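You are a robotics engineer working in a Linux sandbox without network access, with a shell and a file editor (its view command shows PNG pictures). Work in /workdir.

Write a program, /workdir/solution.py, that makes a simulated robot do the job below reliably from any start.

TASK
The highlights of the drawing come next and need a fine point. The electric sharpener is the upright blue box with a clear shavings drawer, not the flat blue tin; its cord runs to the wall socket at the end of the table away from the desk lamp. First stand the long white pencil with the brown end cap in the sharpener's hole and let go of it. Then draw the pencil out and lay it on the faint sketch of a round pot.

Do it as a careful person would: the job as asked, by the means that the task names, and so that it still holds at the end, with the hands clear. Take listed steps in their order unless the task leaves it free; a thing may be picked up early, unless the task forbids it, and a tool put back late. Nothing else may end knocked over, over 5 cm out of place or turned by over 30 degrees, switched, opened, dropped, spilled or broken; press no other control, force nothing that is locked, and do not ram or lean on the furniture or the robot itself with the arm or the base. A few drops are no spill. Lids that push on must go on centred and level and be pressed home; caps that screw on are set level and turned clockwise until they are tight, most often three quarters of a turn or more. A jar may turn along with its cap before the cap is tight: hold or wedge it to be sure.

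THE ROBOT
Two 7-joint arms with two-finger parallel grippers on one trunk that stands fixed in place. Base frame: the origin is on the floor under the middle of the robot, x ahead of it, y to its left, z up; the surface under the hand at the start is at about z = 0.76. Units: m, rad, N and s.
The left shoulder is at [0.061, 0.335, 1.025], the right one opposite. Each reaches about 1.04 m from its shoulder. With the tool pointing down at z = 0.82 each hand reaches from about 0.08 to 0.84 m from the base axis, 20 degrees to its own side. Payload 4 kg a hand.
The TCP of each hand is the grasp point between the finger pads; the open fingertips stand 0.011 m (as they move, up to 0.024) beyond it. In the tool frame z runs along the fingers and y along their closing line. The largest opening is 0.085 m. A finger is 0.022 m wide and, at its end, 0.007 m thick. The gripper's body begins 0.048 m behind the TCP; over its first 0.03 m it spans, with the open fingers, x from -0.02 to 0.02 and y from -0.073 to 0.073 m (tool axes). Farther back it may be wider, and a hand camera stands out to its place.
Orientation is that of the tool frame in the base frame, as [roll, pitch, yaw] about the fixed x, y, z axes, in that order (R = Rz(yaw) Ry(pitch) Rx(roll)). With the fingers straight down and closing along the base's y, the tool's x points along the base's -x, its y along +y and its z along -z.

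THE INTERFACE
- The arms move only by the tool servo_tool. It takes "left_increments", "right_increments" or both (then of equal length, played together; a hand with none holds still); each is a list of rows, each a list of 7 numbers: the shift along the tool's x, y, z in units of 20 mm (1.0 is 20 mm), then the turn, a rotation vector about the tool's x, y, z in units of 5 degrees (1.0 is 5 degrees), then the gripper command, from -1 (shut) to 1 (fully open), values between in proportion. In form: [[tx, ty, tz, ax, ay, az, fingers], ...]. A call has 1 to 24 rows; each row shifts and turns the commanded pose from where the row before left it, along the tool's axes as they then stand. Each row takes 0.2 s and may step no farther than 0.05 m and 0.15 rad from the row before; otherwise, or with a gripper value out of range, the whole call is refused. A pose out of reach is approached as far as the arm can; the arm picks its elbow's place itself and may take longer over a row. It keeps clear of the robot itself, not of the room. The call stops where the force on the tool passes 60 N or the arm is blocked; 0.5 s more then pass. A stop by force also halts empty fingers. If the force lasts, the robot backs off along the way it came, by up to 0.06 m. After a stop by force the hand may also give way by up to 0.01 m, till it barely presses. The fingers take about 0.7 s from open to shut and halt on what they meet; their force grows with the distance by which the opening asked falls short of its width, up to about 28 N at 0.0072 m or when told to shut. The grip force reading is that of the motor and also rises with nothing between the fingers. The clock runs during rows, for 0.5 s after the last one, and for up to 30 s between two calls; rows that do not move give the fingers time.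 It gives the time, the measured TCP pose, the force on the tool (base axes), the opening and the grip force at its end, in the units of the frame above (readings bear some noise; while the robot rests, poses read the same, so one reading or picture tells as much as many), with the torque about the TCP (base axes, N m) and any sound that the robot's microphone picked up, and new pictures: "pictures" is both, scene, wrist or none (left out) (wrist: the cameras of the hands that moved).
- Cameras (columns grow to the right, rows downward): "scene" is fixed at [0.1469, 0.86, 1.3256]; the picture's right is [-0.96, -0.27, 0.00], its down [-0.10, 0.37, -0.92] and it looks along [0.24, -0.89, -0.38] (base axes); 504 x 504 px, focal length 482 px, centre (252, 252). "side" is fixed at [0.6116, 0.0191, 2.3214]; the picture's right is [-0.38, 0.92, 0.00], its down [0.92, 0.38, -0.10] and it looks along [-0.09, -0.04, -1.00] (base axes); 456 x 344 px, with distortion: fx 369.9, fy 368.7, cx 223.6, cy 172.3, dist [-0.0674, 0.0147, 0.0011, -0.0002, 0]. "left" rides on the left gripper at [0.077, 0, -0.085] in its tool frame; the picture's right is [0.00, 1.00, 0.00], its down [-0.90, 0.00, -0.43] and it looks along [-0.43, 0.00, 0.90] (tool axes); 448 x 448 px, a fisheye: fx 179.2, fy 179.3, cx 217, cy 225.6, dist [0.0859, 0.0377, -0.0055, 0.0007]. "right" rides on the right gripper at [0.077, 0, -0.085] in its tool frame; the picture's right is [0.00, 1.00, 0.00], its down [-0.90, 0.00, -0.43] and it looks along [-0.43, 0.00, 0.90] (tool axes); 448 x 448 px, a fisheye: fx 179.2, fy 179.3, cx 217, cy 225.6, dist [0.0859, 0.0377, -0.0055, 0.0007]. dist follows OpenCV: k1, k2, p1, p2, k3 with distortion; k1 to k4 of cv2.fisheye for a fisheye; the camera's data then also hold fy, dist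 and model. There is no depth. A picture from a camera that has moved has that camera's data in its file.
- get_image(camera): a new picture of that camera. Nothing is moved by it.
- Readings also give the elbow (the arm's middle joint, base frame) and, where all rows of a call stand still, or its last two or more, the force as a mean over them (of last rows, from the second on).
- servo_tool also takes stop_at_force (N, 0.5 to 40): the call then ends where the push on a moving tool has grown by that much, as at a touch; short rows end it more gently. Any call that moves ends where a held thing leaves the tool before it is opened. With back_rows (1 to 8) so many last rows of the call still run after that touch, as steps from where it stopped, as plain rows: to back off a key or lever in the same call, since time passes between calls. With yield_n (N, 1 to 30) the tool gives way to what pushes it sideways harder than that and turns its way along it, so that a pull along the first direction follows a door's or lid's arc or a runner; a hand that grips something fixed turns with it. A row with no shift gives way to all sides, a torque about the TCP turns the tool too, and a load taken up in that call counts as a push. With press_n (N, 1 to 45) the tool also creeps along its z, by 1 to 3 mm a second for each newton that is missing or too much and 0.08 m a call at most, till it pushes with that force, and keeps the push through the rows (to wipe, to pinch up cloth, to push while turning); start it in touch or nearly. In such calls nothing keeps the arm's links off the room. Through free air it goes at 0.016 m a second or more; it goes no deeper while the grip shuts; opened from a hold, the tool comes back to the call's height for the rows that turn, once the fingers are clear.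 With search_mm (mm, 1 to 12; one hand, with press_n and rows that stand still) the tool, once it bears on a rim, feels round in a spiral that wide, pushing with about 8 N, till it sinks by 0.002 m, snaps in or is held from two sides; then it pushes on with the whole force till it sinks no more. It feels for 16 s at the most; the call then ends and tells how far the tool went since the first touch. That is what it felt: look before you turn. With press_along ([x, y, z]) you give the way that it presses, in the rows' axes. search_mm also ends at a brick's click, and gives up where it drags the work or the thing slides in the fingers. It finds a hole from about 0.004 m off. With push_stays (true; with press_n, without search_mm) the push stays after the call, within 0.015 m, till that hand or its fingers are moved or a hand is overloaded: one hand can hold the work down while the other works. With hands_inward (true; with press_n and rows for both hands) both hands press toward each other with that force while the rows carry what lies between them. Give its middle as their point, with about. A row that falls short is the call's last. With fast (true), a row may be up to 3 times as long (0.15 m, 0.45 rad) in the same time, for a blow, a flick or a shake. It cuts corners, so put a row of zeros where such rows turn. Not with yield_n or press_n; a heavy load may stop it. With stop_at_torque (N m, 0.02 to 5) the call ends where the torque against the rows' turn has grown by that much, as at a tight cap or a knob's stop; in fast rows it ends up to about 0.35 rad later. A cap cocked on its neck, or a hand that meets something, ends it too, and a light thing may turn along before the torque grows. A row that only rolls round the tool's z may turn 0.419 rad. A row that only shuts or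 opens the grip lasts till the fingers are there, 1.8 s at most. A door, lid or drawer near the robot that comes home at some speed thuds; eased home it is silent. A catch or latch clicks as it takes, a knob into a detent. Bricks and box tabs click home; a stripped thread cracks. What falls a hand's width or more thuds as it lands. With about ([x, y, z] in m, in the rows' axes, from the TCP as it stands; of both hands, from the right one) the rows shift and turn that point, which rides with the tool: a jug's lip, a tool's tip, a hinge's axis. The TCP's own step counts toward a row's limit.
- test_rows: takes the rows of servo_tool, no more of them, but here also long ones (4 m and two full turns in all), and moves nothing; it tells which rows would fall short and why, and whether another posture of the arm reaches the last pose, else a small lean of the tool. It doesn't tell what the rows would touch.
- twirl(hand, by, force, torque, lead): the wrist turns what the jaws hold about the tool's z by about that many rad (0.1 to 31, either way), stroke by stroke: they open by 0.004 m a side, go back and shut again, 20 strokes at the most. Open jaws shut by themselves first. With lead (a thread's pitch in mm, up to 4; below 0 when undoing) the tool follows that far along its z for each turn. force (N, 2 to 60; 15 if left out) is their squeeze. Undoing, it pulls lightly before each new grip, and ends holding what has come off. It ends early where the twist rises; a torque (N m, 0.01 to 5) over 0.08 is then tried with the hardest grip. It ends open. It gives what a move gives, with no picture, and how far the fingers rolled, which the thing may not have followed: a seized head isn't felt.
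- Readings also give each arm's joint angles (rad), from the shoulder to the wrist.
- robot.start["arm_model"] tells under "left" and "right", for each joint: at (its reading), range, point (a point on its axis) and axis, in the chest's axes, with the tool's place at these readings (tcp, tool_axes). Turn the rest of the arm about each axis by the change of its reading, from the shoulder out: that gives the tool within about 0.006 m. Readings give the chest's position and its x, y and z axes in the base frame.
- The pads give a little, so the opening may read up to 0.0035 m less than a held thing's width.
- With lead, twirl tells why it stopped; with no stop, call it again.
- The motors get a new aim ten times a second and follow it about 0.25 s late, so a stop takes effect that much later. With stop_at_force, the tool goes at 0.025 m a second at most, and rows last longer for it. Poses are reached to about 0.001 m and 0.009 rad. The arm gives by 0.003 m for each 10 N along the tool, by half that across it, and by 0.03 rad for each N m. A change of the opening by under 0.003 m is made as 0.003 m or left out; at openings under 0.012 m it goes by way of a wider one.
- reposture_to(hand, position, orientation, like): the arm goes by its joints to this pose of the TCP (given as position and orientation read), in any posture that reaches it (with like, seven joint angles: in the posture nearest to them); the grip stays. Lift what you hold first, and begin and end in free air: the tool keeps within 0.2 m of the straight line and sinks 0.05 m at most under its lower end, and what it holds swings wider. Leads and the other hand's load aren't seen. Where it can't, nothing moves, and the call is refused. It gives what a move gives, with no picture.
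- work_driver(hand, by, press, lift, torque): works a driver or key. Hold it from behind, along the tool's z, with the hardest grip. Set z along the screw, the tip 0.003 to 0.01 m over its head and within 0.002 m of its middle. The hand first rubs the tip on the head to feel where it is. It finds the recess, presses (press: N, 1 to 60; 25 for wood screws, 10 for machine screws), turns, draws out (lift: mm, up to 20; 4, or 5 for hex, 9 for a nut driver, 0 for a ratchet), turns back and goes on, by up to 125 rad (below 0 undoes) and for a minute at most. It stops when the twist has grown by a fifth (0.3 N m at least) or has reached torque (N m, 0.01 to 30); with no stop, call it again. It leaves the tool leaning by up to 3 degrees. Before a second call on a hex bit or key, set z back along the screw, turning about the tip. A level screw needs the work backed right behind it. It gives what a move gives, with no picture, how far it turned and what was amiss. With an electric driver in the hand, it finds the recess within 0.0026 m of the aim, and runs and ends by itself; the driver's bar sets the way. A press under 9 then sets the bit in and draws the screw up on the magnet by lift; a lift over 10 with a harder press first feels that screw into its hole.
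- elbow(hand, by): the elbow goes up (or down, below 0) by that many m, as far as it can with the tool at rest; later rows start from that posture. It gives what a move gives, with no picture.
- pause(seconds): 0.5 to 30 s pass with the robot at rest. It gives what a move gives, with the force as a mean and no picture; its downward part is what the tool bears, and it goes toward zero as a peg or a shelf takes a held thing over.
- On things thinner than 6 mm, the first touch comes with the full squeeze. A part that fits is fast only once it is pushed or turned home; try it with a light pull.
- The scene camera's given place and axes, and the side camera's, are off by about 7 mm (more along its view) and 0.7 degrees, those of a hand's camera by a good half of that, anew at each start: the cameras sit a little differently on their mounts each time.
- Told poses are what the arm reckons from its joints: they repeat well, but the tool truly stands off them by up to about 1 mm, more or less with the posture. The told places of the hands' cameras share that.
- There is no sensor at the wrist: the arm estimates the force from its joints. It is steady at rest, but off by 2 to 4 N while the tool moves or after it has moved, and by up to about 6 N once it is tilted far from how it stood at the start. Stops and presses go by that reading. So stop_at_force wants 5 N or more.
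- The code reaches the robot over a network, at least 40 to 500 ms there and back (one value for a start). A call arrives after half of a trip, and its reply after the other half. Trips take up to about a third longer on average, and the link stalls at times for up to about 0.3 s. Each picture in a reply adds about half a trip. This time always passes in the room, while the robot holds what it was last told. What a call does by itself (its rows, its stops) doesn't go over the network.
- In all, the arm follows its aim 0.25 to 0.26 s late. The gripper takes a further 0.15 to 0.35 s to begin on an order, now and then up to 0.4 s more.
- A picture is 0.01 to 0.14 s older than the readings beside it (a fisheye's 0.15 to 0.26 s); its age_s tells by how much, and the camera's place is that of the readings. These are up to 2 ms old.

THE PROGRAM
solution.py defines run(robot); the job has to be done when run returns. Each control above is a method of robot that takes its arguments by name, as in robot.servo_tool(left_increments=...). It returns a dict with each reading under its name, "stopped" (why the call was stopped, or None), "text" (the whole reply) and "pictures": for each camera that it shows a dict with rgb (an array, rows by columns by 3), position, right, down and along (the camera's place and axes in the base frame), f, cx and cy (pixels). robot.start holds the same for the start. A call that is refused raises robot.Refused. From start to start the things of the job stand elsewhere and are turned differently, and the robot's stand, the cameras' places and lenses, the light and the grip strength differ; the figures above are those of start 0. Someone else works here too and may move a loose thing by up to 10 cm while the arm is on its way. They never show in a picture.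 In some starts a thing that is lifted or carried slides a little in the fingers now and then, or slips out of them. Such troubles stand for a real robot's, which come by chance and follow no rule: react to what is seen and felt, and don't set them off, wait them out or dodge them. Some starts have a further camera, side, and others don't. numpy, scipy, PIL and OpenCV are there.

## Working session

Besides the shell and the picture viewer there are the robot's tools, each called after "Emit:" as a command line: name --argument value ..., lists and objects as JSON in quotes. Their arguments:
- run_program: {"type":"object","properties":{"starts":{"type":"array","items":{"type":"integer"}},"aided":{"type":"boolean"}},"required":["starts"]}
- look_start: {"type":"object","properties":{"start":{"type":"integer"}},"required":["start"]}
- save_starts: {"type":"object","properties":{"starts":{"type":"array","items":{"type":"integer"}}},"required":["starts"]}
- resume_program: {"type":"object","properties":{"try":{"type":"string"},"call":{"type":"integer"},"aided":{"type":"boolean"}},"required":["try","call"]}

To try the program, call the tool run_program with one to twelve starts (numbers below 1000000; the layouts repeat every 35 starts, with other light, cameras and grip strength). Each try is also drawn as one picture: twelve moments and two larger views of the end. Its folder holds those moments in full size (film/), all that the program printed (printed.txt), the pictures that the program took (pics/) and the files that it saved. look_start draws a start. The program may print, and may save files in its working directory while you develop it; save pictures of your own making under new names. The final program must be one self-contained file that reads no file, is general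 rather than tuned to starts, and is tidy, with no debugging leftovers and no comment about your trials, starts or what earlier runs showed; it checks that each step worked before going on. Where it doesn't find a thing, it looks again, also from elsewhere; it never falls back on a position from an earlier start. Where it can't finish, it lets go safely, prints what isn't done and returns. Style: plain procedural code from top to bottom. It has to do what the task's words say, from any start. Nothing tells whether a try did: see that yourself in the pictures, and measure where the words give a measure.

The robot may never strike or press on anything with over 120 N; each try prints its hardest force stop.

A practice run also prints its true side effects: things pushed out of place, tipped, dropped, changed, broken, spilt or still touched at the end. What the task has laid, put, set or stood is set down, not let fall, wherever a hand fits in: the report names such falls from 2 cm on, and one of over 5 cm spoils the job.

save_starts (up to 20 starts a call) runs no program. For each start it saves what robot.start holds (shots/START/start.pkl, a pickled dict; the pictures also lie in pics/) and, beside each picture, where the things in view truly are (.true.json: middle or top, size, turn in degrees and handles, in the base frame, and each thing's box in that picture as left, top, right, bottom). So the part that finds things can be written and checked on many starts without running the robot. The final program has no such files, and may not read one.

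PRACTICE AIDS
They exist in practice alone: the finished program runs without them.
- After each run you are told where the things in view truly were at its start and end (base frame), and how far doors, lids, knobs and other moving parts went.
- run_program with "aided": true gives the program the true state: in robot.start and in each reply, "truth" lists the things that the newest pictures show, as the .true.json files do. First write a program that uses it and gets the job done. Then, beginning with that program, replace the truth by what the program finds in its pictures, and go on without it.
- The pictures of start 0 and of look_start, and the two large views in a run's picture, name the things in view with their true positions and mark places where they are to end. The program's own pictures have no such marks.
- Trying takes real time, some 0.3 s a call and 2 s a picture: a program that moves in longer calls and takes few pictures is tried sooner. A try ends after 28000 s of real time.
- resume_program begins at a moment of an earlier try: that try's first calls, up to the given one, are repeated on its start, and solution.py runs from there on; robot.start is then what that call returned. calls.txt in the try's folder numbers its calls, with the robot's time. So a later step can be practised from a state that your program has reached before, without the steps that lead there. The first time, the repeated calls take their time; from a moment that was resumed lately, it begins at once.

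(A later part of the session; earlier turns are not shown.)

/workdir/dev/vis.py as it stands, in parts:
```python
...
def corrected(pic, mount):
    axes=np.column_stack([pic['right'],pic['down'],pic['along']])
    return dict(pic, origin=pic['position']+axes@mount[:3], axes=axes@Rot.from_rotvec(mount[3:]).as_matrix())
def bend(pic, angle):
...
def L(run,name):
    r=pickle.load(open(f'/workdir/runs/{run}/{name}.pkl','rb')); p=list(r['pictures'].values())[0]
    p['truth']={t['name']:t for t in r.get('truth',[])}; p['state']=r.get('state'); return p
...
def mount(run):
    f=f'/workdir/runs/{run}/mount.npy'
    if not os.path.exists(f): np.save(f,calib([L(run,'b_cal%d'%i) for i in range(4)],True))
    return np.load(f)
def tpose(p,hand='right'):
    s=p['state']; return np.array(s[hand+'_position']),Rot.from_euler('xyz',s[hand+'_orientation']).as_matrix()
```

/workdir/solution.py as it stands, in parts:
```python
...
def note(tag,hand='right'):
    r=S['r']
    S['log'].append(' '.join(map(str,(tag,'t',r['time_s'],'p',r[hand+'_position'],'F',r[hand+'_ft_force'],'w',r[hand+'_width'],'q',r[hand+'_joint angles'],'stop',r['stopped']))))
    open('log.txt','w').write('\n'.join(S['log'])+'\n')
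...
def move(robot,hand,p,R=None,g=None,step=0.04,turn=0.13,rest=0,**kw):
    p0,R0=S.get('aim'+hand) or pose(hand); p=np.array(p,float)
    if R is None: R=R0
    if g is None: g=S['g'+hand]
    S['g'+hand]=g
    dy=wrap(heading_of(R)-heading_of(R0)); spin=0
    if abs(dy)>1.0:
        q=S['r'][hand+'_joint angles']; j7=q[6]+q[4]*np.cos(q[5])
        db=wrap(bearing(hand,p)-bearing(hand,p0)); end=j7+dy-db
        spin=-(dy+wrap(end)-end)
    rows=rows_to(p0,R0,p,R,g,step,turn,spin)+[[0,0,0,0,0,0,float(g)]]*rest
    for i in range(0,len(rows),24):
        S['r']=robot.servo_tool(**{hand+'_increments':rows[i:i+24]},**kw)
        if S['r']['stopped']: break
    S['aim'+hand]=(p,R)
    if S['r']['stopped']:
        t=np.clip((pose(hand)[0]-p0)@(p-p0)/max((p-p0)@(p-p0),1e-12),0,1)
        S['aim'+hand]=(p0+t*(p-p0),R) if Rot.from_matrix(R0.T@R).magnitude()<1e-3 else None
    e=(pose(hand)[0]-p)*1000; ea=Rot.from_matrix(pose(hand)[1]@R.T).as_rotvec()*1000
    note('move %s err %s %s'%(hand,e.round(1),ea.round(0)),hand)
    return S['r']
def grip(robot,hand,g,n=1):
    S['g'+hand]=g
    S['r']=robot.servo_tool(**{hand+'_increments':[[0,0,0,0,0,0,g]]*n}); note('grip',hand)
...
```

```bash
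cd /workdir/dev && cat > final.py <<'EOF'
"""Stand the white pencil in the electric sharpener, let go, draw it out and lay it on the pot sketch.

The right hand does the job. The left hand watches the sheets, and takes over where the pencil
lies out of the right hand's reach. Lengths are in m, angles in rad, places in the base frame.
"""
from types import SimpleNamespace

import cv2
import numpy as np
from scipy.ndimage import gaussian_filter1d, minimum_filter1d
from scipy.optimize import least_squares
from scipy.spatial.transform import Rotation

UP = np.array([0.0, 0.0, 1.0])
DOWN = np.pi / 2                  # pitch of a tool that points straight down
TABLE = 0.76

# The gripper, in its tool frame.
OPEN = 0.085
FINGERTIP = 0.0237                # beyond the TCP, with the fingers nearly shut
PINCH = 0.020                     # where the pencil's axis crosses the tool's z
WRIST = 0.3095                    # behind the TCP
CAMERA = np.array([0.077, 0.0, -0.085])

# The pencil. Places on it count from the end with the cap.
LENGTH, RADIUS = 0.162, 0.0036
BARREL_START, BARREL_END = 0.0203, 0.1435
GRIP_TO_INSERT, GRIP_TO_DRAW = 0.053, 0.037
SLANT = np.radians(30)            # of the grip that draws it out: gives the reach to the sketch

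# The sharpener.
MOUTH_HEIGHT, HOLE_DEPTH = 0.867, 0.042

# Where a hand looks from: x, y towards its own side, z, pitch.
PARK = (0.48, 0.48, 1.08, 1.25)
TABLE_VIEWS = [(0.36, 0.10, 1.02, DOWN), (0.40, 0.33, 1.00, DOWN), (0.56, 0.03, 1.00, DOWN),
               (0.60, 0.30, 1.00, DOWN), (0.76, 0.30, 1.05, 1.1), (0.72, 0.02, 1.02, 1.1)]
SHARPENER_VIEWS = [(0.64, 0.24, 1.00, 0.8), (0.66, 0.40, 1.02, 0.8), (0.66, 0.06, 1.02, 0.8)]
SHEET_VIEWS = [PARK, (0.55, 0.28, 1.10, 1.3), (0.55, 0.62, 1.10, 1.3)]


class Setback(Exception):
    """A step did not work out."""


# ---------------------------------------------------------------- geometry

def unit(v):
    return v / np.linalg.norm(v, axis=-1, keepdims=True)


def wrap(angle):
    return (angle + np.pi) % (2 * np.pi) - np.pi


def level(heading):
    return np.stack([np.cos(heading), np.sin(heading), np.zeros_like(heading)], -1)


def tool(heading, pitch):
    """Axes of a tool that points along the heading, pitched down, its fingers side by side."""
    z = level(heading) * np.cos(pitch) - UP * np.sin(pitch)
    x = level(heading) * np.sin(pitch) + UP * np.cos(pitch)
    return np.column_stack([x, np.cross(z, x), z])


def heading_of(axes):
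    return np.arctan2(axes[0, 1], -axes[1, 1])


def bearing(hand, point):
    return np.arctan2(point[1] - hand.shoulder[1], point[0] - hand.shoulder[0])


def grid(centre, z, half, step):
    """A level square of points round the centre."""
    ticks = np.arange(-round(half / step), round(half / step) + 1) * step
    return np.stack(np.broadcast_arrays(centre[0] + ticks[:, None], centre[1] + ticks, z), -1)


def on_table(point, axes):
    """The TCP's place at which the fingertips touch the table and pinch at the point."""
    x, y, _ = point - PINCH * axes[:, 2]
    return np.array([x, y, TABLE - FINGERTIP * axes[2, 2] + 0.011 * abs(axes[2, 0])])


def stretch(hand, position, axes):
    return np.linalg.norm(position - WRIST * axes[:, 2] - hand.shoulder)


def reaches(hand, position, axes):
    """Whether the hand gets there from above, clear of the other shoulder."""
    other_shoulder = hand.shoulder * [1, -1, 1]
    return (stretch(hand, position, axes) > 0.268
            and stretch(hand, position + 0.08 * UP, axes) < 0.715
            and np.linalg.norm((position - other_shoulder)[:2]) > 0.35)


# ---------------------------------------------------------------- motion

def new_hand(robot, name):
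    side = 1 if name == "left" else -1
    hand = SimpleNamespace(robot=robot, name=name, side=side, reading=robot.start, opening=OPEN,
                           shoulder=np.array([0.061, 0.335 * side, 1.025]), mount=None, grip=None)
    hand.aim = pose(hand)
    return hand


def pose(hand):
    return (np.array(hand.reading[hand.name + "_position"]),
            Rotation.from_euler("xyz", hand.reading[hand.name + "_orientation"]).as_matrix())


def holds(hand):
    return hand.opening == 0 and 0.003 < hand.reading[hand.name + "_width"] < 0.011


def play(hand, steps, **stop):
    """Run steps of shift and turn with the present opening, till one of them is stopped."""
    rows = [[*map(float, step), 2 * hand.opening / OPEN - 1] for step in steps]
    for first in range(0, len(rows), 24):
        hand.reading = hand.robot.servo_tool(**{hand.name + "_increments": rows[first:first + 24]}, **stop)
        if hand.reading["stopped"]:
            return


def fingers(hand, opening):
    hand.opening = opening
    play(hand, np.zeros((1, 6)))


def wrist_spin(hand, position, axes):
    """The roll that brings a large change of heading, the way round that the last joint allows."""
    turn = wrap(heading_of(axes) - heading_of(hand.aim[1]))
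    if abs(turn) < 1.0:
        return 0.0
    joints = hand.reading[hand.name + "_joint angles"]
    swing = wrap(bearing(hand, position) - bearing(hand, hand.aim[0]))
    end = -hand.side * (joints[6] + joints[4] * np.cos(joints[5])) + turn - swing
    return end - wrap(end) - turn


def move(hand, position, axes, step=0.04, **stop):
    """Go in a straight line from the last commanded pose, and come to rest."""
    origin, first = hand.aim[0], Rotation.from_matrix(hand.aim[1])
    way, spin = position - origin, wrist_spin(hand, position, axes) * UP
    turn = (first.inv() * Rotation.from_matrix(axes) * Rotation.from_rotvec(-spin)).as_rotvec()
    count = int(max(np.linalg.norm(way) / step, (np.linalg.norm(turn) + abs(spin[2])) / 0.13)) + 1
    shares = np.linspace(0, 1, count + 1)[:, None]
    frames = first * Rotation.from_rotvec(shares * turn) * Rotation.from_rotvec(shares * spin)
    steps = np.hstack([frames[:-1].inv().apply(way / count) / 0.02,
                       (frames[:-1].inv() * frames[1:]).as_rotvec() / np.radians(5)])
    play(hand, np.vstack([steps, np.zeros((2, 6))]), **stop)
    hand.aim = position, axes
    if hand.reading["stopped"] and stop:
        share = np.clip((pose(hand)[0] - origin) @ way / (way @ way), 0, 1)
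        hand.aim = origin + share * way, axes
    elif hand.reading["stopped"]:
        hand.aim = pose(hand)
        raise Setback(hand.reading["stopped"])


def reposture(hand, position, axes):
    """Go by the joints to the pose, in the posture with the elbow on top."""
    towards = bearing(hand, position)
    like = [-hand.side * towards, 0.4, 0, 1.5, 0, 1.1, -hand.side * wrap(heading_of(axes) - towards)]
    hand.reading = hand.robot.reposture_to(
        hand=hand.name, position=position.tolist(),
        orientation=Rotation.from_matrix(axes).as_euler("xyz").tolist(), like=list(map(float, like)))
    hand.aim = position, axes
    if hand.reading["stopped"]:
        hand.aim = pose(hand)
        raise Setback(hand.reading["stopped"])


def travel(hand, position, axes):
    """Move through free air and make sure of arriving, with the pencil if one is gripped."""
    move(hand, position, axes)
    reached, turned = pose(hand)
    if np.linalg.norm(reached - position) > 0.006 or Rotation.from_matrix(turned.T @ axes).magnitude() > 0.04:
        reposture(hand, position, axes)
    if hand.opening == 0 and not holds(hand):
        raise Setback("the pencil slipped out of the fingers")


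def view_pose(hand, view):
    x, y, z, pitch = view
    return np.array([x, y * hand.side, z]), tool(0.0, pitch)


def rise(hand, height):
    position, axes = hand.aim
    if position[2] < height:
        move(hand, np.array([*position[:2], height]), axes, step=0.02)


def unwind(hand, view):
    """Take the empty hand to a view, open and in a plain posture."""
    position, axes = view_pose(hand, view)
    if np.linalg.norm(hand.aim[0] - position) < 0.001:
        return
    rise(hand, 0.98)
    hand.opening = OPEN
    try:
        reposture(hand, position, axes)
    except hand.robot.Refused:
        move(hand, position, axes)
    fingers(hand, OPEN)


def touch_table(hand, position, axes):
    """Feel down to where the fingertips should meet the table; tell whether they got there."""
    move(hand, position + 0.006 * UP, axes, step=0.01, stop_at_force=10)
    for _ in range(2):
        move(hand, position - 0.006 * UP, axes, step=0.001, stop_at_force=5)
        if pose(hand)[0][2] < position[2] + 0.003:
            return True
    return False


# ---------------------------------------------------------------- cameras

def mounted(pic, mount):
    """The picture with its camera's place and axes, corrected by the mount's shift and turn."""
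    axes = np.column_stack([pic["right"], pic["down"], pic["along"]])
    return dict(pic, rgb=pic["rgb"].astype(np.float32), origin=pic["position"] + axes @ mount[:3],
                axes=axes @ Rotation.from_rotvec(mount[3:]).as_matrix())


def look(hand):
    pic = hand.robot.get_image(camera=hand.name)["pictures"][hand.name]
    return mounted(pic, np.zeros(6) if hand.mount is None else hand.mount)


def fisheye(pic, angle):
    return angle * np.polyval([*pic["dist"][::-1], 1.0], angle ** 2)


def project(pic, points):
    x, y, z = np.moveaxis((points - pic["origin"]) @ pic["axes"], -1, 0)
    off_axis = np.maximum(np.hypot(x, y), 1e-9)
    scale = fisheye(pic, np.minimum(np.arctan2(off_axis, z), 1.6)) / off_axis
    return np.stack([pic["cx"] + pic["f"] * x * scale, pic["cy"] + pic["fy"] * y * scale], -1)


def table_points(pic, pixels):
    x, y = ((pixels - [pic["cx"], pic["cy"]]) / [pic["f"], pic["fy"]]).T
    off_axis, angles = np.maximum(np.hypot(x, y), 1e-9), np.linspace(0, 1.5, 600)
    angle = np.interp(off_axis, fisheye(pic, angles), angles)
    rays = np.c_[x / off_axis * np.sin(angle), y / off_axis * np.sin(angle), np.cos(angle)] @ pic["axes"].T
    return pic["origin"] + rays * (TABLE - pic["origin"][2]) / rays[:, 2:]


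def colours(pic, points):
    """What the picture shows at each point of an array of points."""
    pixels = project(pic, points).astype(np.float32).reshape(-1, points.shape[-2], 2)
    parts = np.array_split(pixels, len(pixels) // 30000 + 1)
    return np.vstack([cv2.remap(pic["rgb"], part, None, cv2.INTER_LINEAR) for part in parts]).reshape(points.shape)


def fit_mount(pics):
    """The camera's shift and turn on its mount that make the views of the table agree."""
    points = grid(pics[0]["origin"], TABLE, 0.36, 0.0015)
    maps, masks = [], []
    for pic in pics:
        grey = np.log(colours(pic, points).mean(-1) + 20)
        maps.append(np.clip(128 + 200 * (grey - cv2.GaussianBlur(grey, (0, 0), 10)), 0, 255).astype(np.uint8))
        u, v = np.moveaxis((project(pic, points) - [pic["cx"], pic["cy"]]) / pic["f"], -1, 0)
        above_fingers = (np.hypot(u, v) < 1.13) & (v < 0.05)
        masks.append(cv2.erode(above_fingers.astype(np.uint8), np.ones((25, 25)), borderValue=0))
    matches = []
    for i, j in zip(*np.tril_indices(len(pics), -1)):
        corners = cv2.goodFeaturesToTrack(cv2.GaussianBlur(maps[i], (0, 0), 1.5), 80, 0.03, 10,
                                          mask=masks[i] & masks[j], blockSize=9)
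        if corners is None:
            continue
        twins, found, _ = cv2.calcOpticalFlowPyrLK(maps[i], maps[j], corners, None, winSize=(21, 21), maxLevel=2)
        pixels = [project(pics[k], points[0, 0] + 0.0015 * np.pad(cells[found > 0][:, ::-1], ((0, 0), (0, 1))))
                  for k, cells in ((i, corners), (j, twins))]
        matches.append((i, j, *pixels))
    if sum(len(match[2]) for match in matches) < 40:
        return None

    def misfit(mount):
        views = [mounted(pic, mount) for pic in pics]
        return np.concatenate([(project(views[j], table_points(views[i], a)) - b).ravel() for i, j, a, b in matches])

    fit = least_squares(misfit, np.zeros(6), loss="soft_l1", f_scale=0.2, x_scale=0.003)
    return fit.x if np.median(abs(fit.fun)) < 0.6 else None


def calibrate(hand):
    """Swing the hand about its camera, over the table, to learn how the camera sits."""
    if hand.mount is not None:
        return
    for station in ([0.58, 0.17 * hand.side, 1.04], [0.62, 0.26 * hand.side, 1.06]):
        pics = []
        for heading, pitch in ((0.3, DOWN), (1.8, DOWN), (-1.2, DOWN), (0.0, 0.8)):
            axes = tool(-hand.side * heading, pitch)
            travel(hand, station - axes @ CAMERA, axes)
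            pics.append(look(hand))
        hand.mount = fit_mount(pics)
        if hand.mount is not None:
            return
    raise Setback(f"the {hand.name} camera could not be calibrated")


# ---------------------------------------------------------------- seeing

def pencil_marks(pic, places, samples):
    """For lying pencils (x, y, yaw): how clearly each mark of the white pencil shows; 1 is enough."""
    zones = np.array([[-0.010, -0.001], [0.001, 0.019], [0.022, 0.034], [0.065, 0.09], [0.09, 0.115], [0.115, 0.14]])
    stations = np.linspace(*zones.T, 2 * samples + 1)[1::2].T.reshape(-1, 1) - LENGTH / 2
    centres = np.c_[places[:, :2], np.full(len(places), TABLE + RADIUS)][:, None]
    axes = level(places[:, 2:])
    across = unit(np.cross(axes, centres - pic["origin"]))
    left, one, other, right = (
        colours(pic, centres + stations * axes + offset * across).reshape(-1, len(zones), samples, 3).mean(2)
        for offset in (-0.0075, -0.0018, 0.0018, 0.0075))
    light = np.maximum(left, right)[..., 0].mean(1) + 10
    middle = (one + other) / 2
    beyond, cap, neck = middle[:, 0], middle[:, 1], middle[:, 2]
    white_barrel = np.minimum(one, other)[:, 2:, 2].min(1) - 0.35 * light
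    dark_cap = np.minimum(neck[:, 0], np.minimum(left, right)[:, 1, 0]) - np.maximum(one, other)[:, 1, 0]
    brown_cap = cap[:, 0] - cap[:, 2]
    cap_ends = abs(beyond - cap).max(1)
    thin_barrel = (abs(2 * middle - left - right) - abs(left - right)).max(2)[:, 3:].min(1) / 2
    marks = np.c_[white_barrel, dark_cap, brown_cap, cap_ends, thin_barrel] / light[:, None]
    return marks / [0.16, 0.12, 0.10, 0.15, 0.07]


def lying_pencil(pic, around, half):
    """(x, y, yaw from cap to point) of the white pencil in a square of the table, or None."""
    def likeness(places, samples):
        return pencil_marks(pic, places, samples).clip(0.001, 4).prod(1)

    points = grid(around, TABLE + RADIUS, half, 0.002)
    red, _, blue = np.moveaxis(colours(pic, points), -1, 0)
    disc = cv2.getStructuringElement(cv2.MORPH_ELLIPSE, (9, 9))
    cap_like = np.min([cv2.morphologyEx(red, cv2.MORPH_BLACKHAT, disc),
                       cv2.dilate(blue, disc, iterations=2) - blue, red - blue], 0)
    cap_like *= cap_like == cv2.dilate(cap_like, np.ones((2, 2)))
    caps = points.reshape(-1, 3)[np.argsort(-cap_like.ravel())[:400]]
    yaws = np.arange(0, 2 * np.pi, 0.04)
    guesses = caps[:, None] + (LENGTH / 2 - 0.01) * level(yaws)
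    guesses[..., 2] = yaws
    scores = likeness(guesses.reshape(-1, 3), 2).reshape(len(caps), -1)
    nudges = np.mgrid[-2:3, -2:3, -2:3].reshape(3, -1).T * [1, 1, 6]
    places = []
    for i in np.argsort(-scores.max(1))[:16]:
        place = guesses[i, scores[i].argmax()]
        for step in (0.002, 0.002, 0.001, 0.0005):
            tries = place + step * nudges
            place = tries[likeness(tries, 8).argmax()]
        places.append(place)
    weakest = pencil_marks(pic, np.array(places), 8).min(1)
    return places[weakest.argmax()] if weakest.max() > 1 else None


def held_pencil(hand):
    """The point's place in the tool frame and the pencil's tilt out of the tool's -x, for a square grip.

    The camera sees both ends of the barrel past the fingers; their known distance gives the tilt.
    """
    pic, (position, axes) = look(hand), pose(hand)
    x, y, surface = np.arange(0.07, -0.135, -0.00025), np.arange(-32, 33) * 0.00025, PINCH - RADIUS
    strip = colours(pic, position + np.stack(np.broadcast_arrays(x[:, None], y, surface), -1) @ axes.T)
    red, _, blue = strip[:, 24:41].mean(1).T
    start = np.argmax(gaussian_filter1d(blue, 3, order=1) * (x > 0.01))
    white = 2 * blue - red
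    drop = minimum_filter1d(white, 61, origin=30) - np.roll(gaussian_filter1d(white, 6), -20)
    rough = np.argmax(drop * (abs(x[start] - x - (BARREL_END - BARREL_START)) < 0.025))
    end = rough + np.argmin(gaussian_filter1d(white, 5, order=1)[rough:rough + 24])
    if end - start < 300:
        raise Setback("the pencil's ends are not seen in the hand")
    edges = np.linalg.norm(gaussian_filter1d(strip[end - 40:end - 8], 1.5, axis=1, order=1), axis=-1).mean(0)
    sideways = y[14 + np.argmax(edges[:-28] * edges[28:])]
    eye = (pic["origin"] - position) @ axes
    tilts, ray = np.linspace(-0.25, 0.25, 501), x[[start, end], None] - eye[0]
    ends = eye[0] + ray * (surface - eye[2] - tilts * eye[0]) / (surface - eye[2] + tilts * ray)
    best = np.argmin(abs((ends[0] - ends[1]) * np.hypot(1, tilts) - (BARREL_END - BARREL_START)))
    along = ends[1, best] - (LENGTH - BARREL_END)
    return np.array([along, sideways, PINCH - tilts[best] * along]), tilts[best], pic


def standing_pencil(pics, mouth):
    """The cap end's place and the direction to the point of a pencil seated in the hole, or None."""
    paint = np.array([[0.0162, 0.66, 0.54, 0.36], [0.0178, 0.27, 0.25, 0.22],
                      [0.0192, 0.27, 0.25, 0.22], [0.0215, 1.0, 1.0, 1.0]])
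    stations = np.arange(0.002, 0.034, 0.001)
    tints = np.stack([np.interp(stations, paint[:, 0], channel) for channel in paint.T[1:]], -1)
    lean_x, lean_y, lift = np.mgrid[-0.2:0.2:0.006, -0.2:0.2:0.006, -0.003:0.0031:0.001].reshape(3, -1, 1, 1)
    axes = -unit(np.concatenate([lean_x, lean_y, np.ones_like(lift)], -1))
    caps = mouth - 0.015 * UP - (LENGTH - HOLE_DEPTH + 0.015 + lift) * axes
    misfits = []
    for pic in pics:
        across = unit(np.cross(axes, caps - pic["origin"]))
        facing = np.cross(axes, across)
        lines = [caps + stations[:, None] * axes + RADIUS * (np.cos(a) * facing + np.sin(a) * across)
                 for a in (-0.7, 0.0, 0.7)]
        misfits.append(np.hstack([np.log((colours(pic, line) + 5) / tints) for line in lines]).std(1).mean(1))
    best = np.argmin(np.sum(misfits, 0))
    return (caps[best, 0], axes[best, 0]) if np.mean(misfits, 0)[best] < 0.29 else None


def tealness(rgb):
    return (rgb[..., 1:].min(-1) - rgb[..., 0]) / (rgb.max(-1) + 20)


def mouth_in(pic, around, half, step):
    """The sharpener's mouth (a light ring in a dark ring in a teal dome) in a square, or None."""
    points = grid(around, MOUTH_HEIGHT, half + 0.032, step)
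    rgb = colours(pic, points)
    distance = np.linalg.norm(grid([0, 0], 0, 0.032, step), axis=-1)

    def ring(image, radius, width):
        weights = np.exp(-((distance - radius) / width) ** 2)
        return cv2.filter2D(image, -1, weights / weights.sum())

    red, green, _ = np.moveaxis(np.log(rgb + 20), -1, 0)
    inner_edge = ring(red, 0.011, 0.002) - ring(red, 0.015, 0.002)
    outer_edge = ring(green, 0.026, 0.003) - ring(green, 0.018, 0.002)
    dome = ring(tealness(rgb).clip(0), 0.026, 0.003)
    inside = abs(points[..., :2] - around[:2]).max(-1) <= half
    score = inner_edge * (outer_edge > 0.25) * (dome > 0.04) * inside
    return points.reshape(-1, 3)[score.argmax()] if score.max() > 0.12 else None


def rim_shows(pic, mouth, heading):
    """Whether the dark ring meets the dome where it should, on that side of the mouth."""
    spokes = level(heading + np.linspace(-0.4, 0.4, 9))
    ring, dome = colours(pic, mouth + np.array([0.018, 0.0245])[:, None, None] * spokes)
    return np.any((tealness(dome) - tealness(ring) > 0.05) & (dome[:, 1] > 1.2 * ring[:, 1]))


def sketch_in(pic):
    """The middle of the A4 sheet whose drawing is faint, neither dark nor missing, or None."""
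    points = grid([0.65, 0.25], TABLE, 0.65, 0.002)
    rgb = colours(pic, points)
    paper = ((rgb[..., 2] > 0.7 * rgb[..., 0]) & (rgb[..., 2] > 90)).astype(np.uint8)
    paper = cv2.morphologyEx(paper, cv2.MORPH_OPEN, np.ones((5, 5)))
    grey = cv2.GaussianBlur(rgb.mean(-1), (0, 0), 1) + 1
    ink = 1 - grey / cv2.morphologyEx(grey, cv2.MORPH_CLOSE, np.ones((21, 21)))
    sheets = []
    for outline in cv2.findContours(paper, cv2.RETR_EXTERNAL, cv2.CHAIN_APPROX_SIMPLE)[0]:
        middle, size, turn = cv2.minAreaRect(outline)
        if abs(0.002 * np.sort(size) - [0.21, 0.297]).max() < 0.03:
            corners = cv2.boxPoints((middle, np.subtract(size, 16), turn)).astype(np.int32)
            strength = np.percentile(ink[cv2.fillConvexPoly(np.zeros_like(paper), corners, 1) > 0], 96)
            if 0.03 < strength < 0.22:
                sheets.append((strength, points[round(middle[1]), round(middle[0])]))
    return max(sheets, key=lambda sheet: sheet[0])[1] if sheets else None


def bare_spot(pic):
    """The place between the arms with the most bare wood round it."""
    points = grid([0.40, 0.0], TABLE, 0.24, 0.004)
    rgb = colours(pic, points)
    wood = (rgb[..., 2] < 0.5 * rgb[..., 0]) & (rgb[..., 0] > 80)
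    room = cv2.distanceTransform(wood.astype(np.uint8), cv2.DIST_L2, 5)
    near = (abs(points[..., :2] - [0.40, 0.0]) < [0.07, 0.12]).all(-1)
    return points.reshape(-1, 3)[np.argmax(room * near)]


# ---------------------------------------------------------------- looking about

def find_pencil(right, left):
    """Search the table with one hand after the other."""
    for hand, other in ((right, left), (left, right)):
        unwind(other, PARK)
        unwind(hand, TABLE_VIEWS[0])
        for view in TABLE_VIEWS:
            travel(hand, *view_pose(hand, view))
            pic = look(hand)
            pencil = lying_pencil(pic, pic["origin"], 0.36)
            if pencil is not None:
                return pencil
    unwind(left, PARK)
    return None


def find_sketch(left):
    for view in SHEET_VIEWS:
        unwind(left, view)
        sketch = sketch_in(look(left))
        if sketch is not None:
            break
    unwind(left, PARK)
    if sketch is None:
        raise Setback("the pot sketch was not found")
    return sketch


def measure_mouth(hand, mouth):
    """Fix the mouth by close views from two sides, anew if it is not where it was expected."""
    for _ in range(3):
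        heading, rays = bearing(hand, mouth), []
        for side in (-0.08, 0.08):
            travel(hand, mouth + 0.13 * UP - 0.08 * level(heading) + side * level(heading + np.pi / 2),
                   tool(heading, 0.5))
            pic = look(hand)
            seen = mouth_in(pic, mouth, 0.14, 0.001)
            seen = seen if seen is None else mouth_in(pic, seen, 0.002, 0.0002)
            if seen is not None:
                rays.append((seen, unit(seen - pic["origin"])))
        if not rays:
            return None
        expected, mouth = mouth, rays[-1][0]
        if len(rays) == 2 and max(np.linalg.norm(mouth - rays[0][0]) / 0.004, np.linalg.norm(mouth - expected) / 0.02) < 1:
            squares = [np.eye(3) - np.outer(ray, ray) for _, ray in rays]
            return np.linalg.solve(sum(squares), sum(square @ seen for square, (seen, _) in zip(squares, rays)))
    return None


def find_mouth(hand):
    for view in SHARPENER_VIEWS:
        travel(hand, *view_pose(hand, view))
        mouth = mouth_in(look(hand), hand.aim[0] + [0.22, 0, 0], 0.32, 0.001)
        mouth = mouth if mouth is None else measure_mouth(hand, mouth)
        if mouth is not None:
            return mouth
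    raise Setback("the sharpener's hole was not found")


def find_standing_pencil(hand, mouth):
    """Look at the hole, level and from above, for the pencil standing free in it."""
    heading, pics = bearing(hand, mouth), []
    for back, up, pitch in ((0.07, 0.067, 0.0), (0.04, 0.105, 0.5)):
        travel(hand, mouth - back * level(heading) + up * UP, tool(heading, pitch))
        pics.append(look(hand))
    return standing_pencil(pics, mouth)


# ---------------------------------------------------------------- handling the pencil

def picking_pose(pencil, station, turn, pitch):
    axes = tool(pencil[2] + turn, pitch)
    return on_table(np.array([*pencil[:2], TABLE]) + (station - LENGTH / 2) * level(pencil[2]), axes), axes


def laying_pose(hand, place, pitch, lead):
    """An easy pose that lays the pencil's middle, which is lead ahead of the pinch, on the place."""
    options = []
    for heading in bearing(hand, place) + np.linspace(-2.8, 2.8, 29):
        axes = tool(heading, pitch)
        position = on_table(place - lead * level(heading), axes)
        if reaches(hand, position, axes):
            effort = abs(stretch(hand, position, axes) - 0.5) + 0.01 * abs(wrap(heading - heading_of(hand.aim[1])))
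            options.append((effort, position, axes))
    return min(options, key=lambda option: option[0])[1:] if options else None


def pick_up(hand, pencil, station, turn, pitch):
    """Pinch the lying pencil at the station and lift it, looking again twice on the way down."""
    position, axes = picking_pose(pencil, station, turn, pitch)
    travel(hand, position + 0.18 * UP + 0.03 * unit(hand.shoulder - position) * (stretch(hand, position, axes) > 0.65), axes)
    for height, hand.opening, slack in ((0.075, OPEN, 0.025), (0.018, 0.026, 0.006)):
        move(hand, position + height * UP, axes)
        seen = lying_pencil(look(hand), pencil, 0.12)
        if seen is None or np.linalg.norm(seen[:2] - pencil[:2]) > slack:
            raise Setback("the pencil is not where it was seen")
        pencil = seen
        position, axes = picking_pose(pencil, station, turn, pitch)
    move(hand, position + 0.012 * UP, axes)
    if not touch_table(hand, position, axes):
        raise Setback("the fingers did not get down to the pencil")
    fingers(hand, 0)
    hand.grip = pitch, (LENGTH / 2 - station) * np.cos(turn)
    if not holds(hand):
        raise Setback("the fingers missed the pencil")
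    rise(hand, 0.88)


def set_down(hand, place):
    """Lay the held pencil on the place and let go; give where it is then seen to lie."""
    position, axes = laying_pose(hand, place, *hand.grip)
    travel(hand, np.array([0.48, 0.04 * hand.side, 0.95]), tool(heading_of(axes), DOWN))
    travel(hand, position + 0.08 * UP, axes)
    move(hand, position + 0.025 * UP, axes, step=0.02)
    if not touch_table(hand, position, axes) and pose(hand)[0][2] > position[2] + 0.01:
        raise Setback("something is in the way of laying the pencil down")
    move(hand, hand.aim[0] + 0.001 * UP, axes)
    fingers(hand, 0.026)
    move(hand, position + 0.04 * UP, axes, step=0.01)
    hand.opening = OPEN
    move(hand, position + 0.05 * UP - 0.04 * axes[:, 2], axes)
    return lying_pencil(look(hand), place, 0.16)


def shift(right, left, pencil, places):
    """Take the lying pencil to the first of the places that one hand can serve in one grip."""
    for place in places:
        for pitch in (DOWN, 1.2, 0.9):
            for hand, other in ((right, left), (left, right)):
                for turn in (np.pi, 0.0):
                    if (reaches(hand, *picking_pose(pencil, LENGTH / 2, turn, pitch))
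                            and laying_pose(hand, place, pitch, 0.0) is not None):
                        unwind(other, PARK)
                        unwind(hand, TABLE_VIEWS[0])
                        calibrate(hand)
                        pick_up(hand, pencil, LENGTH / 2, turn, pitch)
                        return set_down(hand, place)
    raise Setback("the pencil lies out of reach")


def insert(hand, mouth):
    """Lower the held pencil to the hole's floor and let go. If it does not go in, rise with it."""
    heading = bearing(hand, mouth)
    point, tilt, target = np.array([GRIP_TO_INSERT - LENGTH, 0, PINCH]), 0.0, mouth + 0.007 * UP
    axes = tool(heading, 0.0)
    travel(hand, mouth + 0.028 * UP - axes @ point, axes)
    for lined_up in range(6):
        point, tilt, pic = held_pencil(hand)
        if abs(tilt) > 0.14 or abs(point[0] + LENGTH - GRIP_TO_INSERT) > 0.015:
            raise Setback("the pencil has slid too far in the fingers")
        position, turned = pose(hand)
        error = target - position - turned @ point
        if np.linalg.norm(error) < 0.001:
            break
        aim = hand.aim[0] + axes @ point + error
        axes = tool(heading, tilt) if lined_up == 1 else axes
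        move(hand, aim - axes @ point, axes, step=0.004)
    if np.linalg.norm(error) < 0.002 and rim_shows(pic, mouth, heading):
        floor = hand.aim[0] - (0.007 + HOLE_DEPTH) * UP
        move(hand, floor + 0.004 * UP, axes, step=0.002, stop_at_force=6)
        if pose(hand)[0][2] < floor[2] + 0.007:
            move(hand, floor - 0.008 * UP, axes, step=0.001, stop_at_force=5)
            if abs(pose(hand)[0][2] - floor[2]) < 0.006 and rim_shows(look(hand), mouth, heading + np.pi):
                fingers(hand, OPEN)
                hand.reading = hand.robot.pause(seconds=2)
                return
    rise(hand, mouth[2] + 0.14)


def draw_out(hand, cap, axis):
    """Take the standing pencil with a slanted grip and pull it out along its length."""
    ahead = level(bearing(hand, cap))
    ahead = unit(ahead - axis * (ahead @ axis))
    z = ahead * np.cos(SLANT) + axis * np.sin(SLANT)
    x = ahead * np.sin(SLANT) - axis * np.cos(SLANT)
    axes = np.column_stack([x, np.cross(z, x), z])
    position = cap + GRIP_TO_DRAW * axis - (PINCH - 0.0015) * z
    hand.opening = 0.03
    move(hand, position - 0.03 * z, axes)
    move(hand, position, axes, step=0.01)
    fingers(hand, 0)
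    hand.grip = DOWN + SLANT, GRIP_TO_DRAW - LENGTH / 2
    if not holds(hand):
        raise Setback("the fingers missed the standing pencil")
    move(hand, position - (HOLE_DEPTH + 0.03) * axis, axes, step=0.005)
    travel(hand, np.array([0.6, 0.15 * hand.side, 1.02]), tool(-0.3 * hand.side, 1.2))


def let_go(hand, spot):
    """Put down on the bare spot whatever the hand holds, and get it up and away."""
    try:
        if holds(hand):
            rise(hand, 1.0)
            set_down(hand, spot)
        elif hand.opening == 0:
            fingers(hand, 0.026)
        unwind(hand, PARK)
    except (Setback, hand.robot.Refused) as trouble:
        print("Setback:", trouble)


# ---------------------------------------------------------------- the job

def run(robot):
    left, right = new_hand(robot, "left"), new_hand(robot, "right")
    unwind(left, PARK)
    unwind(right, TABLE_VIEWS[0])
    spot = bare_spot(look(right))
    pencil = mouth = None             # where the pencil lies; the hole in which it may stand
    stood, setbacks = False, 0

    for _ in range(24):
        try:
            calibrate(right)
            if holds(right) and not stood:
                mouth = find_mouth(right)
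                insert(right, mouth)
            elif mouth is not None:
                standing = find_standing_pencil(right, mouth)
                if standing is None:
                    mouth = None
                    raise Setback("the pencil does not stand in the hole")
                stood = True
                draw_out(right, *standing)
                mouth, sketch = None, find_sketch(left)
                pencil = set_down(right, sketch if laying_pose(right, sketch, *right.grip) else spot)
            elif pencil is None:
                pencil = find_pencil(right, left)
                if pencil is None:
                    mouth = find_mouth(right)
            elif stood:
                unwind(left, PARK)
                unwind(right, PARK)
                sketch = find_sketch(left)
                if np.linalg.norm(pencil[:2] - sketch[:2]) < 0.04:
                    print("Done: the pencil stood in the sharpener and now lies on the pot sketch.")
                    return
                pencil = shift(right, left, pencil, [sketch, spot])
            elif reaches(right, *picking_pose(pencil, GRIP_TO_INSERT, np.pi, DOWN)):
                unwind(left, PARK)
                pick_up(right, pencil, GRIP_TO_INSERT, np.pi, DOWN)
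                pencil = None
                travel(right, np.array([0.44, -0.1, 0.9]), tool(0.2, DOWN))
            else:
                pencil = shift(right, left, pencil, [spot])
        except (Setback, robot.Refused) as trouble:
            print("Setback:", trouble)
            pencil, setbacks = None, setbacks + 1
            for hand in (right, left):
                let_go(hand, spot)
            if setbacks == 6:
                break

    for hand in (right, left):
        let_go(hand, spot)
    print("Not done: the pencil was not laid on the pot sketch"
          + ("." if stood else ", nor seen standing in the sharpener."))
EOF
cat > dbg.py <<'EOF'


# ======== practice-only logging ========
import pickle as _pk, time as _tm
np.set_printoptions(precision=4, suppress=True, linewidth=220)
_L=[]; _S={'n':0,'truth':{},'r':None}
def _say(*a):
    _L.append(' '.join(map(str,a))); open('log.txt','w').write('\n'.join(_L)+'\n')
class _Spy:
    def __init__(s,r): s._r=r; s.start=r.start; s.Refused=r.Refused; s._truth(r.start)
    def _truth(s,r):
        for t in r.get('truth') or []:
            n=t['name']; c=np.array(t.get('top') if n=='sharpener' else t.get('centre',t.get('top'))); old=_S['truth'].get(n)
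            if n=='white charcoal pencil': _say('   TRUE pencil',c,t.get('yaw'),t.get('tilt'))
            elif old is not None and np.linalg.norm(c-old)>0.003: _say('   TRUE MOVED',n,old,c)
            elif old is None and n in('sharpener','pot sketch'): _say('   TRUE',n,c)
            _S['truth'][n]=c
    def __getattr__(s,name):
        f=getattr(s._r,name)
        def call(**k):
            try: r=f(**k)
            except s.Refused as e: _say('  REFUSED',name,e); raise
            if name=='get_image':
                _S['n']+=1; r['state']=_S['r']; _pk.dump(r,open('p%03d.pkl'%_S['n'],'wb')); _say('  pic',_S['n'],k['camera']); s._truth(r)
            else:
                _S['r']={a:b for a,b in r.items() if a not in('pictures','truth','arm_model')}
                h=k.get('hand') or ('left' if 'left_increments' in k else 'right')
                _say('  ',name[:6],h[0],'t',r['time_s'],r[h+'_position'],'F',r[h+'_ft_force'],'w',r[h+'_width'],'q',np.round(r[h+'_joint angles'],2).tolist(),(r['stopped'] or '')[:110])
            return r
        return call
def _short(v):
    if isinstance(v,dict): return 'pic'
    if isinstance(v,(tuple,list)): return '('+', '.join(_short(x) for x in v)+')'
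    if isinstance(v,SimpleNamespace): return v.name
    return str(np.round(v,4)) if isinstance(v,(np.ndarray,float)) and np.size(v)<8 else ('M' if isinstance(v,np.ndarray) else str(v))
def _wrap(n,entry):
    f=globals()[n]
    def g(*a,**k):
        if entry: _say('>>',n,_short(a))
        t=_tm.process_time()
        try: r=f(*a,**k)
        except Setback as e: _say('!!',n,e); raise
        if not entry: _say('==',n,_short(r),'%.1fs'%(_tm.process_time()-t))
        return r
    globals()[n]=g
for _n in 'fit_mount lying_pencil held_pencil standing_pencil mouth_in rim_shows sketch_in bare_spot measure_mouth touch_table'.split(): _wrap(_n,False)
for _n in 'find_pencil find_sketch find_mouth find_standing_pencil pick_up set_down shift insert draw_out let_go reposture'.split(): _wrap(_n,True)
_run=run
def run(robot):
    _run(_Spy(robot)); print('time',_S['r']['time_s'])
EOF
cat > build.sh <<'EOF'
#!/bin/sh
cd /workdir && cat dev/final.py $@ > solution.py && python3 -c "import ast;ast.parse(open('solution.py').read())" && echo built
EOF
chmod +x build.sh; ./build.sh dev/dbg.py
cat > t15.py <<'EOF'
import vis, final as F, numpy as np, sys, time
from types import SimpleNamespace as N
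from t9 import axis
np.set_printoptions(precision=1,suppress=True,linewidth=200)
for run in vis.RUNS:
    P=lambda n,m=None:F.mounted(vis.L(run,n),mt if m is None else m)
    mt=F.fit_mount([P('b_cal%d'%i,np.zeros(6)) for i in range(4)]); c=np.array(P('c_ring0')['truth']['sharpener']['top'])
    out=[run[9:],((mt-vis.mount(run))*1000)]
    for n in ['b_cal3','e_45']:
        r=F.mouth_in(P(n),np.array([0.86,-0.24,0]),0.32,0.001); out.append(None if r is None else (r-c)[:2]*1000)
    rs=[(lambda s:(s,F.unit(s-p['origin'])))(F.mouth_in(p,F.mouth_in(p,c,0.14,0.001),0.002,0.0002)) for p in (P('f_ring1'),P('f_ring2'))]
    sq=[np.eye(3)-np.outer(r,r) for _,r in rs]; X=np.linalg.solve(sum(sq),sum(a@b[0] for a,b in zip(sq,rs)))
    out+=[round(np.linalg.norm(rs[0][0]-rs[1][0])*1000,1)]
    for n in ['g_over','g_close']:
        pic=P(n); F.look=lambda h:pic; h=N(name='right',reading=pic['state']); pt,tilt,_=F.held_pencil(h); out+=[pt*1000]
    hd=F.heading_of(F.pose(h)[1])
    out+=[F.rim_shows(P('g_close'),X,hd),F.rim_shows(P('h_in'),X,hd+np.pi),F.rim_shows(P('g_close'),X+[0.01,0,0],hd),F.rim_shows(P('h_in'),X+[0.01,0,0],hd+np.pi)]
    t0=time.time(); s=F.standing_pencil([P('i_back'),P('i_stand0')],X); out+=[s and (s[0]+0.081*s[1]-P('i_stand0')['truth']['white charcoal pencil']['centre'])*1000,F.standing_pencil([P('c_ring0'),P('f_ring1')],X),'%.1fs'%(time.time()-t0)]
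    out+=[F.sketch_in(P('a_left',np.zeros(6)))[:2]*100,F.bare_spot(P('a_right'))[:2]*100]
    out+=[''.join('-+'[F.lying_pencil(P(n),P(n)['origin'],0.36) is not None] for n in['a_right','d_mid0','d_low0','m_end','c_ring0','k_mid','e_45'])]
    print(*out)
EOF
python3 t15.py
```

```text
built
1 [ 0.  -0.1  0.  -0.1 -0.1  0. ] [-1.  1.] [-1.  2.] 1.0 [-110.4    3.5   20.4] [-110.3   -0.8   20.6] True True False False [-0.4  0.9  1. ] None 5.2s [69.8 29.8] [ 39.6 -11.6] ++++---
19 [-0.  -0.  -0.1 -0.2  0.1 -0. ] [ 0. -1.] [0. 0.] 0.4 [-109.6   -3.    20.7] [-109.4   -0.2   20.7] True True False False [-0.9  0.2  0.4] None 5.5s [65. 25.] [37.6  2. ] +++++-+
4 [ 0.1 -0.  -0.  -0.1 -0.3  0. ] [ 2. -1.] [0. 1.] 0.3 [-106.5   -0.2   21.8] [-106.6   -0.2   21.9] True True False False [0.6 1.1 0.6] None 5.1s [65.2 19.8] [36.4 -2. ] ++++---
10 [-0.1  0.  -0.  -0.   0.2  0. ] [-2.  1.] [-2.  2.] 0.2 [-110.    -2.    22.9] [-110.3    0.2   22.5] True True False False [-1.4  1.4 -0.4] None 5.2s [65.  24.8] [36.  11.6] ++++---
11 [-0.   0.1  0.   0.4  0.1 -0.1] [-4.  2.] [-4.  2.] 0.6 [-106.6   -0.8   22.2] [-106.9   -1.2   22.2] True True False False [-0.8  1.4  0.4] None 5.5s [70.2 20. ] [40.4 -2. ] ++++--+
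14 [-0.1 -0.1 -0.1 -0.4  0.3  0.1] [2. 1.] [1. 1.] 0.8 [-107.4   -1.8   22.3] [-106.4    0.8   22.7] True True False False [ 0.6 -0.5  1. ] None 5.9s [70.4 25.4] [39.6  9.2] ++++---
3 [-0.1 -0.   0.  -0.   0.1  0. ] [-2.  1.] [-2.  1.] 0.4 [-108.9   -0.2   20.1] [-109.    0.   20.] True True False False [-1.2  0.5  0.1] None 6.1s [65.8 20.6] [36.8  5.2] ++++---
5 [-0.1  0.1 -0.   0.5  0.2 -0.1] [ 1. -1.] [ 1. -1.] 1.4 [-109.3    4.    21.1] [-108.2    2.    21.1] True True False False [ 0.  -0.9  0.7] None 6.1s [65.4 29.6] [ 34.4 -11.6] -+++---
7 [-0.1  0.   0.1  0.2  0.1  0.1] [ 0. -1.] [-1.  0.] 0.4 [-107.5    4.    21.3] [-108.     0.5   21. ] True True False False [-1.5  0.5  1.7] None 5.8s [65.6 25.2] [36.4 10.4] ++++---
8 [ 0.1  0.1  0.   0.2 -0.3 -0.3] [ 6. -5.] [ 2. -3.] 0.8 [-108.     0.2   21. ] [-107.8    0.5   21. ] True True False False [-0.  -0.4  1.8] None 4.7s [65.  29.6] [ 33.6 -11.6] ++++---
9 [-0.   0.  -0.   0.1  0.1  0.1] [ 2. -3.] [ 1. -2.] 0.4 [-109.2    3.8   34.2] [-111.2    1.8   22.9] True True False False [ 0.5 -1.5  1.1] None 5.5s [69.8 25.2] [40.8  2.8] ++++---
```

```bash
cd /workdir/dev && cat > t16.py <<'EOF'
import vis, final as F, numpy as np, cv2
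from multiprocessing import Pool
np.set_printoptions(precision=2,suppress=True,linewidth=200)
def strip(p,x):
    u=F.level(x[2]); v=np.cross(F.UP,u); c=np.array([x[0],x[1],0.7636])
    b,a=np.meshgrid(np.arange(-0.03,0.03,0.0007),np.arange(-0.105,0.105,0.0007),indexing='ij')
    im=F.colours(p,c+a[...,None]*u+b[...,None]*v).clip(0,255).astype(np.uint8)[...,::-1].copy(); im[0]=0; im[:,0]=0
    return im
def one(run):
    out=[]
    for n in ['a_right','b_cal0','b_cal1','b_cal2','b_cal3','c_ring0','d_high0','d_mid0','d_low0','i_stand0','m_end','a_left','e_45']:
        p=F.mounted(vis.L(run,n),vis.mount(run)*('left' not in n)); r=F.lying_pencil(p,p['origin'],0.36)
        c=np.array(vis.L(run,'d_low0' if n[0]<'k' else 'm_end')['truth']['white charcoal pencil']['centre'])
        if r is not None:
            out.append((n,np.linalg.norm(r[:2]-c[:2])<0.015,r,F.pencil_marks(p,r[None],8)[0],strip(p,r)))
    return out
ims=[]
for run,res in zip(vis.RUNS,Pool(2).map(one,vis.RUNS)):
    print(run,' '.join('%s %.1f'%(n,m.min()) for n,ok,r,m,im in res if ok))
    for n,ok,r,m,im in res:
        if not ok: print('   FALSE',n,r,m); ims.append(im)
while len(ims)%5: ims.append(0*ims[0])
cv2.imwrite('/workdir/view/z.png',np.vstack([np.hstack(ims[i:i+5]) for i in range(0,len(ims),5)]))
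EOF
OMP_NUM_THREADS=1 python3 t16.py
```

```text
005_start1 a_right 1.8 b_cal0 1.2 d_high0 2.1 d_mid0 2.5 d_low0 1.3 m_end 2.1 a_left 1.5
   FALSE b_cal3 [ 0.63 -0.28  3.84] [1.51 1.41 6.86 2.54 3.67]
005_start19 a_right 1.5 b_cal2 1.8 d_high0 2.5 d_mid0 2.5 d_low0 1.6 m_end 1.8
   FALSE c_ring0 [ 0.89 -0.43  0.64] [1.56 1.15 3.67 5.46 1.11]
   FALSE i_stand0 [ 0.95 -0.39  3.55] [2.1  1.15 1.04 1.37 3.4 ]
   FALSE e_45 [ 0.92 -0.39  5.8 ] [1.77 1.16 3.9  1.23 1.26]
005_start4 a_right 1.7 b_cal0 1.5 b_cal1 1.5 b_cal2 1.6 d_high0 2.2 d_mid0 2.3 d_low0 2.7 m_end 2.0
006_start10 a_right 2.5 b_cal2 2.4 d_high0 1.8 d_mid0 2.0 d_low0 1.9 m_end 1.8
006_start11 a_right 1.6 b_cal0 1.8 b_cal1 1.6 b_cal2 1.7 d_high0 2.2 d_mid0 1.3 d_low0 1.7 m_end 1.8
   FALSE e_45 [ 1.02 -0.43  6.1 ] [1.37 1.05 3.9  2.1  1.1 ]
006_start14 a_right 1.8 b_cal0 1.8 b_cal1 1.8 b_cal2 2.0 d_high0 2.2 d_mid0 2.6 d_low0 2.1 m_end 1.5
006_start3 a_right 2.1 b_cal0 2.3 b_cal1 2.2 b_cal2 2.2 d_high0 2.0 d_mid0 1.2 d_low0 1.9 m_end 1.9
006_start5 d_high0 2.1 d_mid0 2.0 d_low0 1.4 m_end 1.7
006_start7 a_right 2.2 b_cal0 2.5 b_cal1 2.7 b_cal2 2.4 d_high0 2.1 d_mid0 2.2 d_low0 2.2 m_end 1.6
006_start8 a_right 1.6 b_cal0 1.4 d_high0 2.5 d_mid0 2.5 d_low0 2.2 m_end 1.8
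   FALSE i_stand0 [ 1.03 -0.4   2.88] [2.11 1.61 1.68 2.1  1.48]
006_start9 a_right 1.6 b_cal0 1.7 b_cal1 1.3 b_cal2 1.6 d_high0 1.9 d_mid0 2.0 d_low0 1.9 m_end 1.9
```

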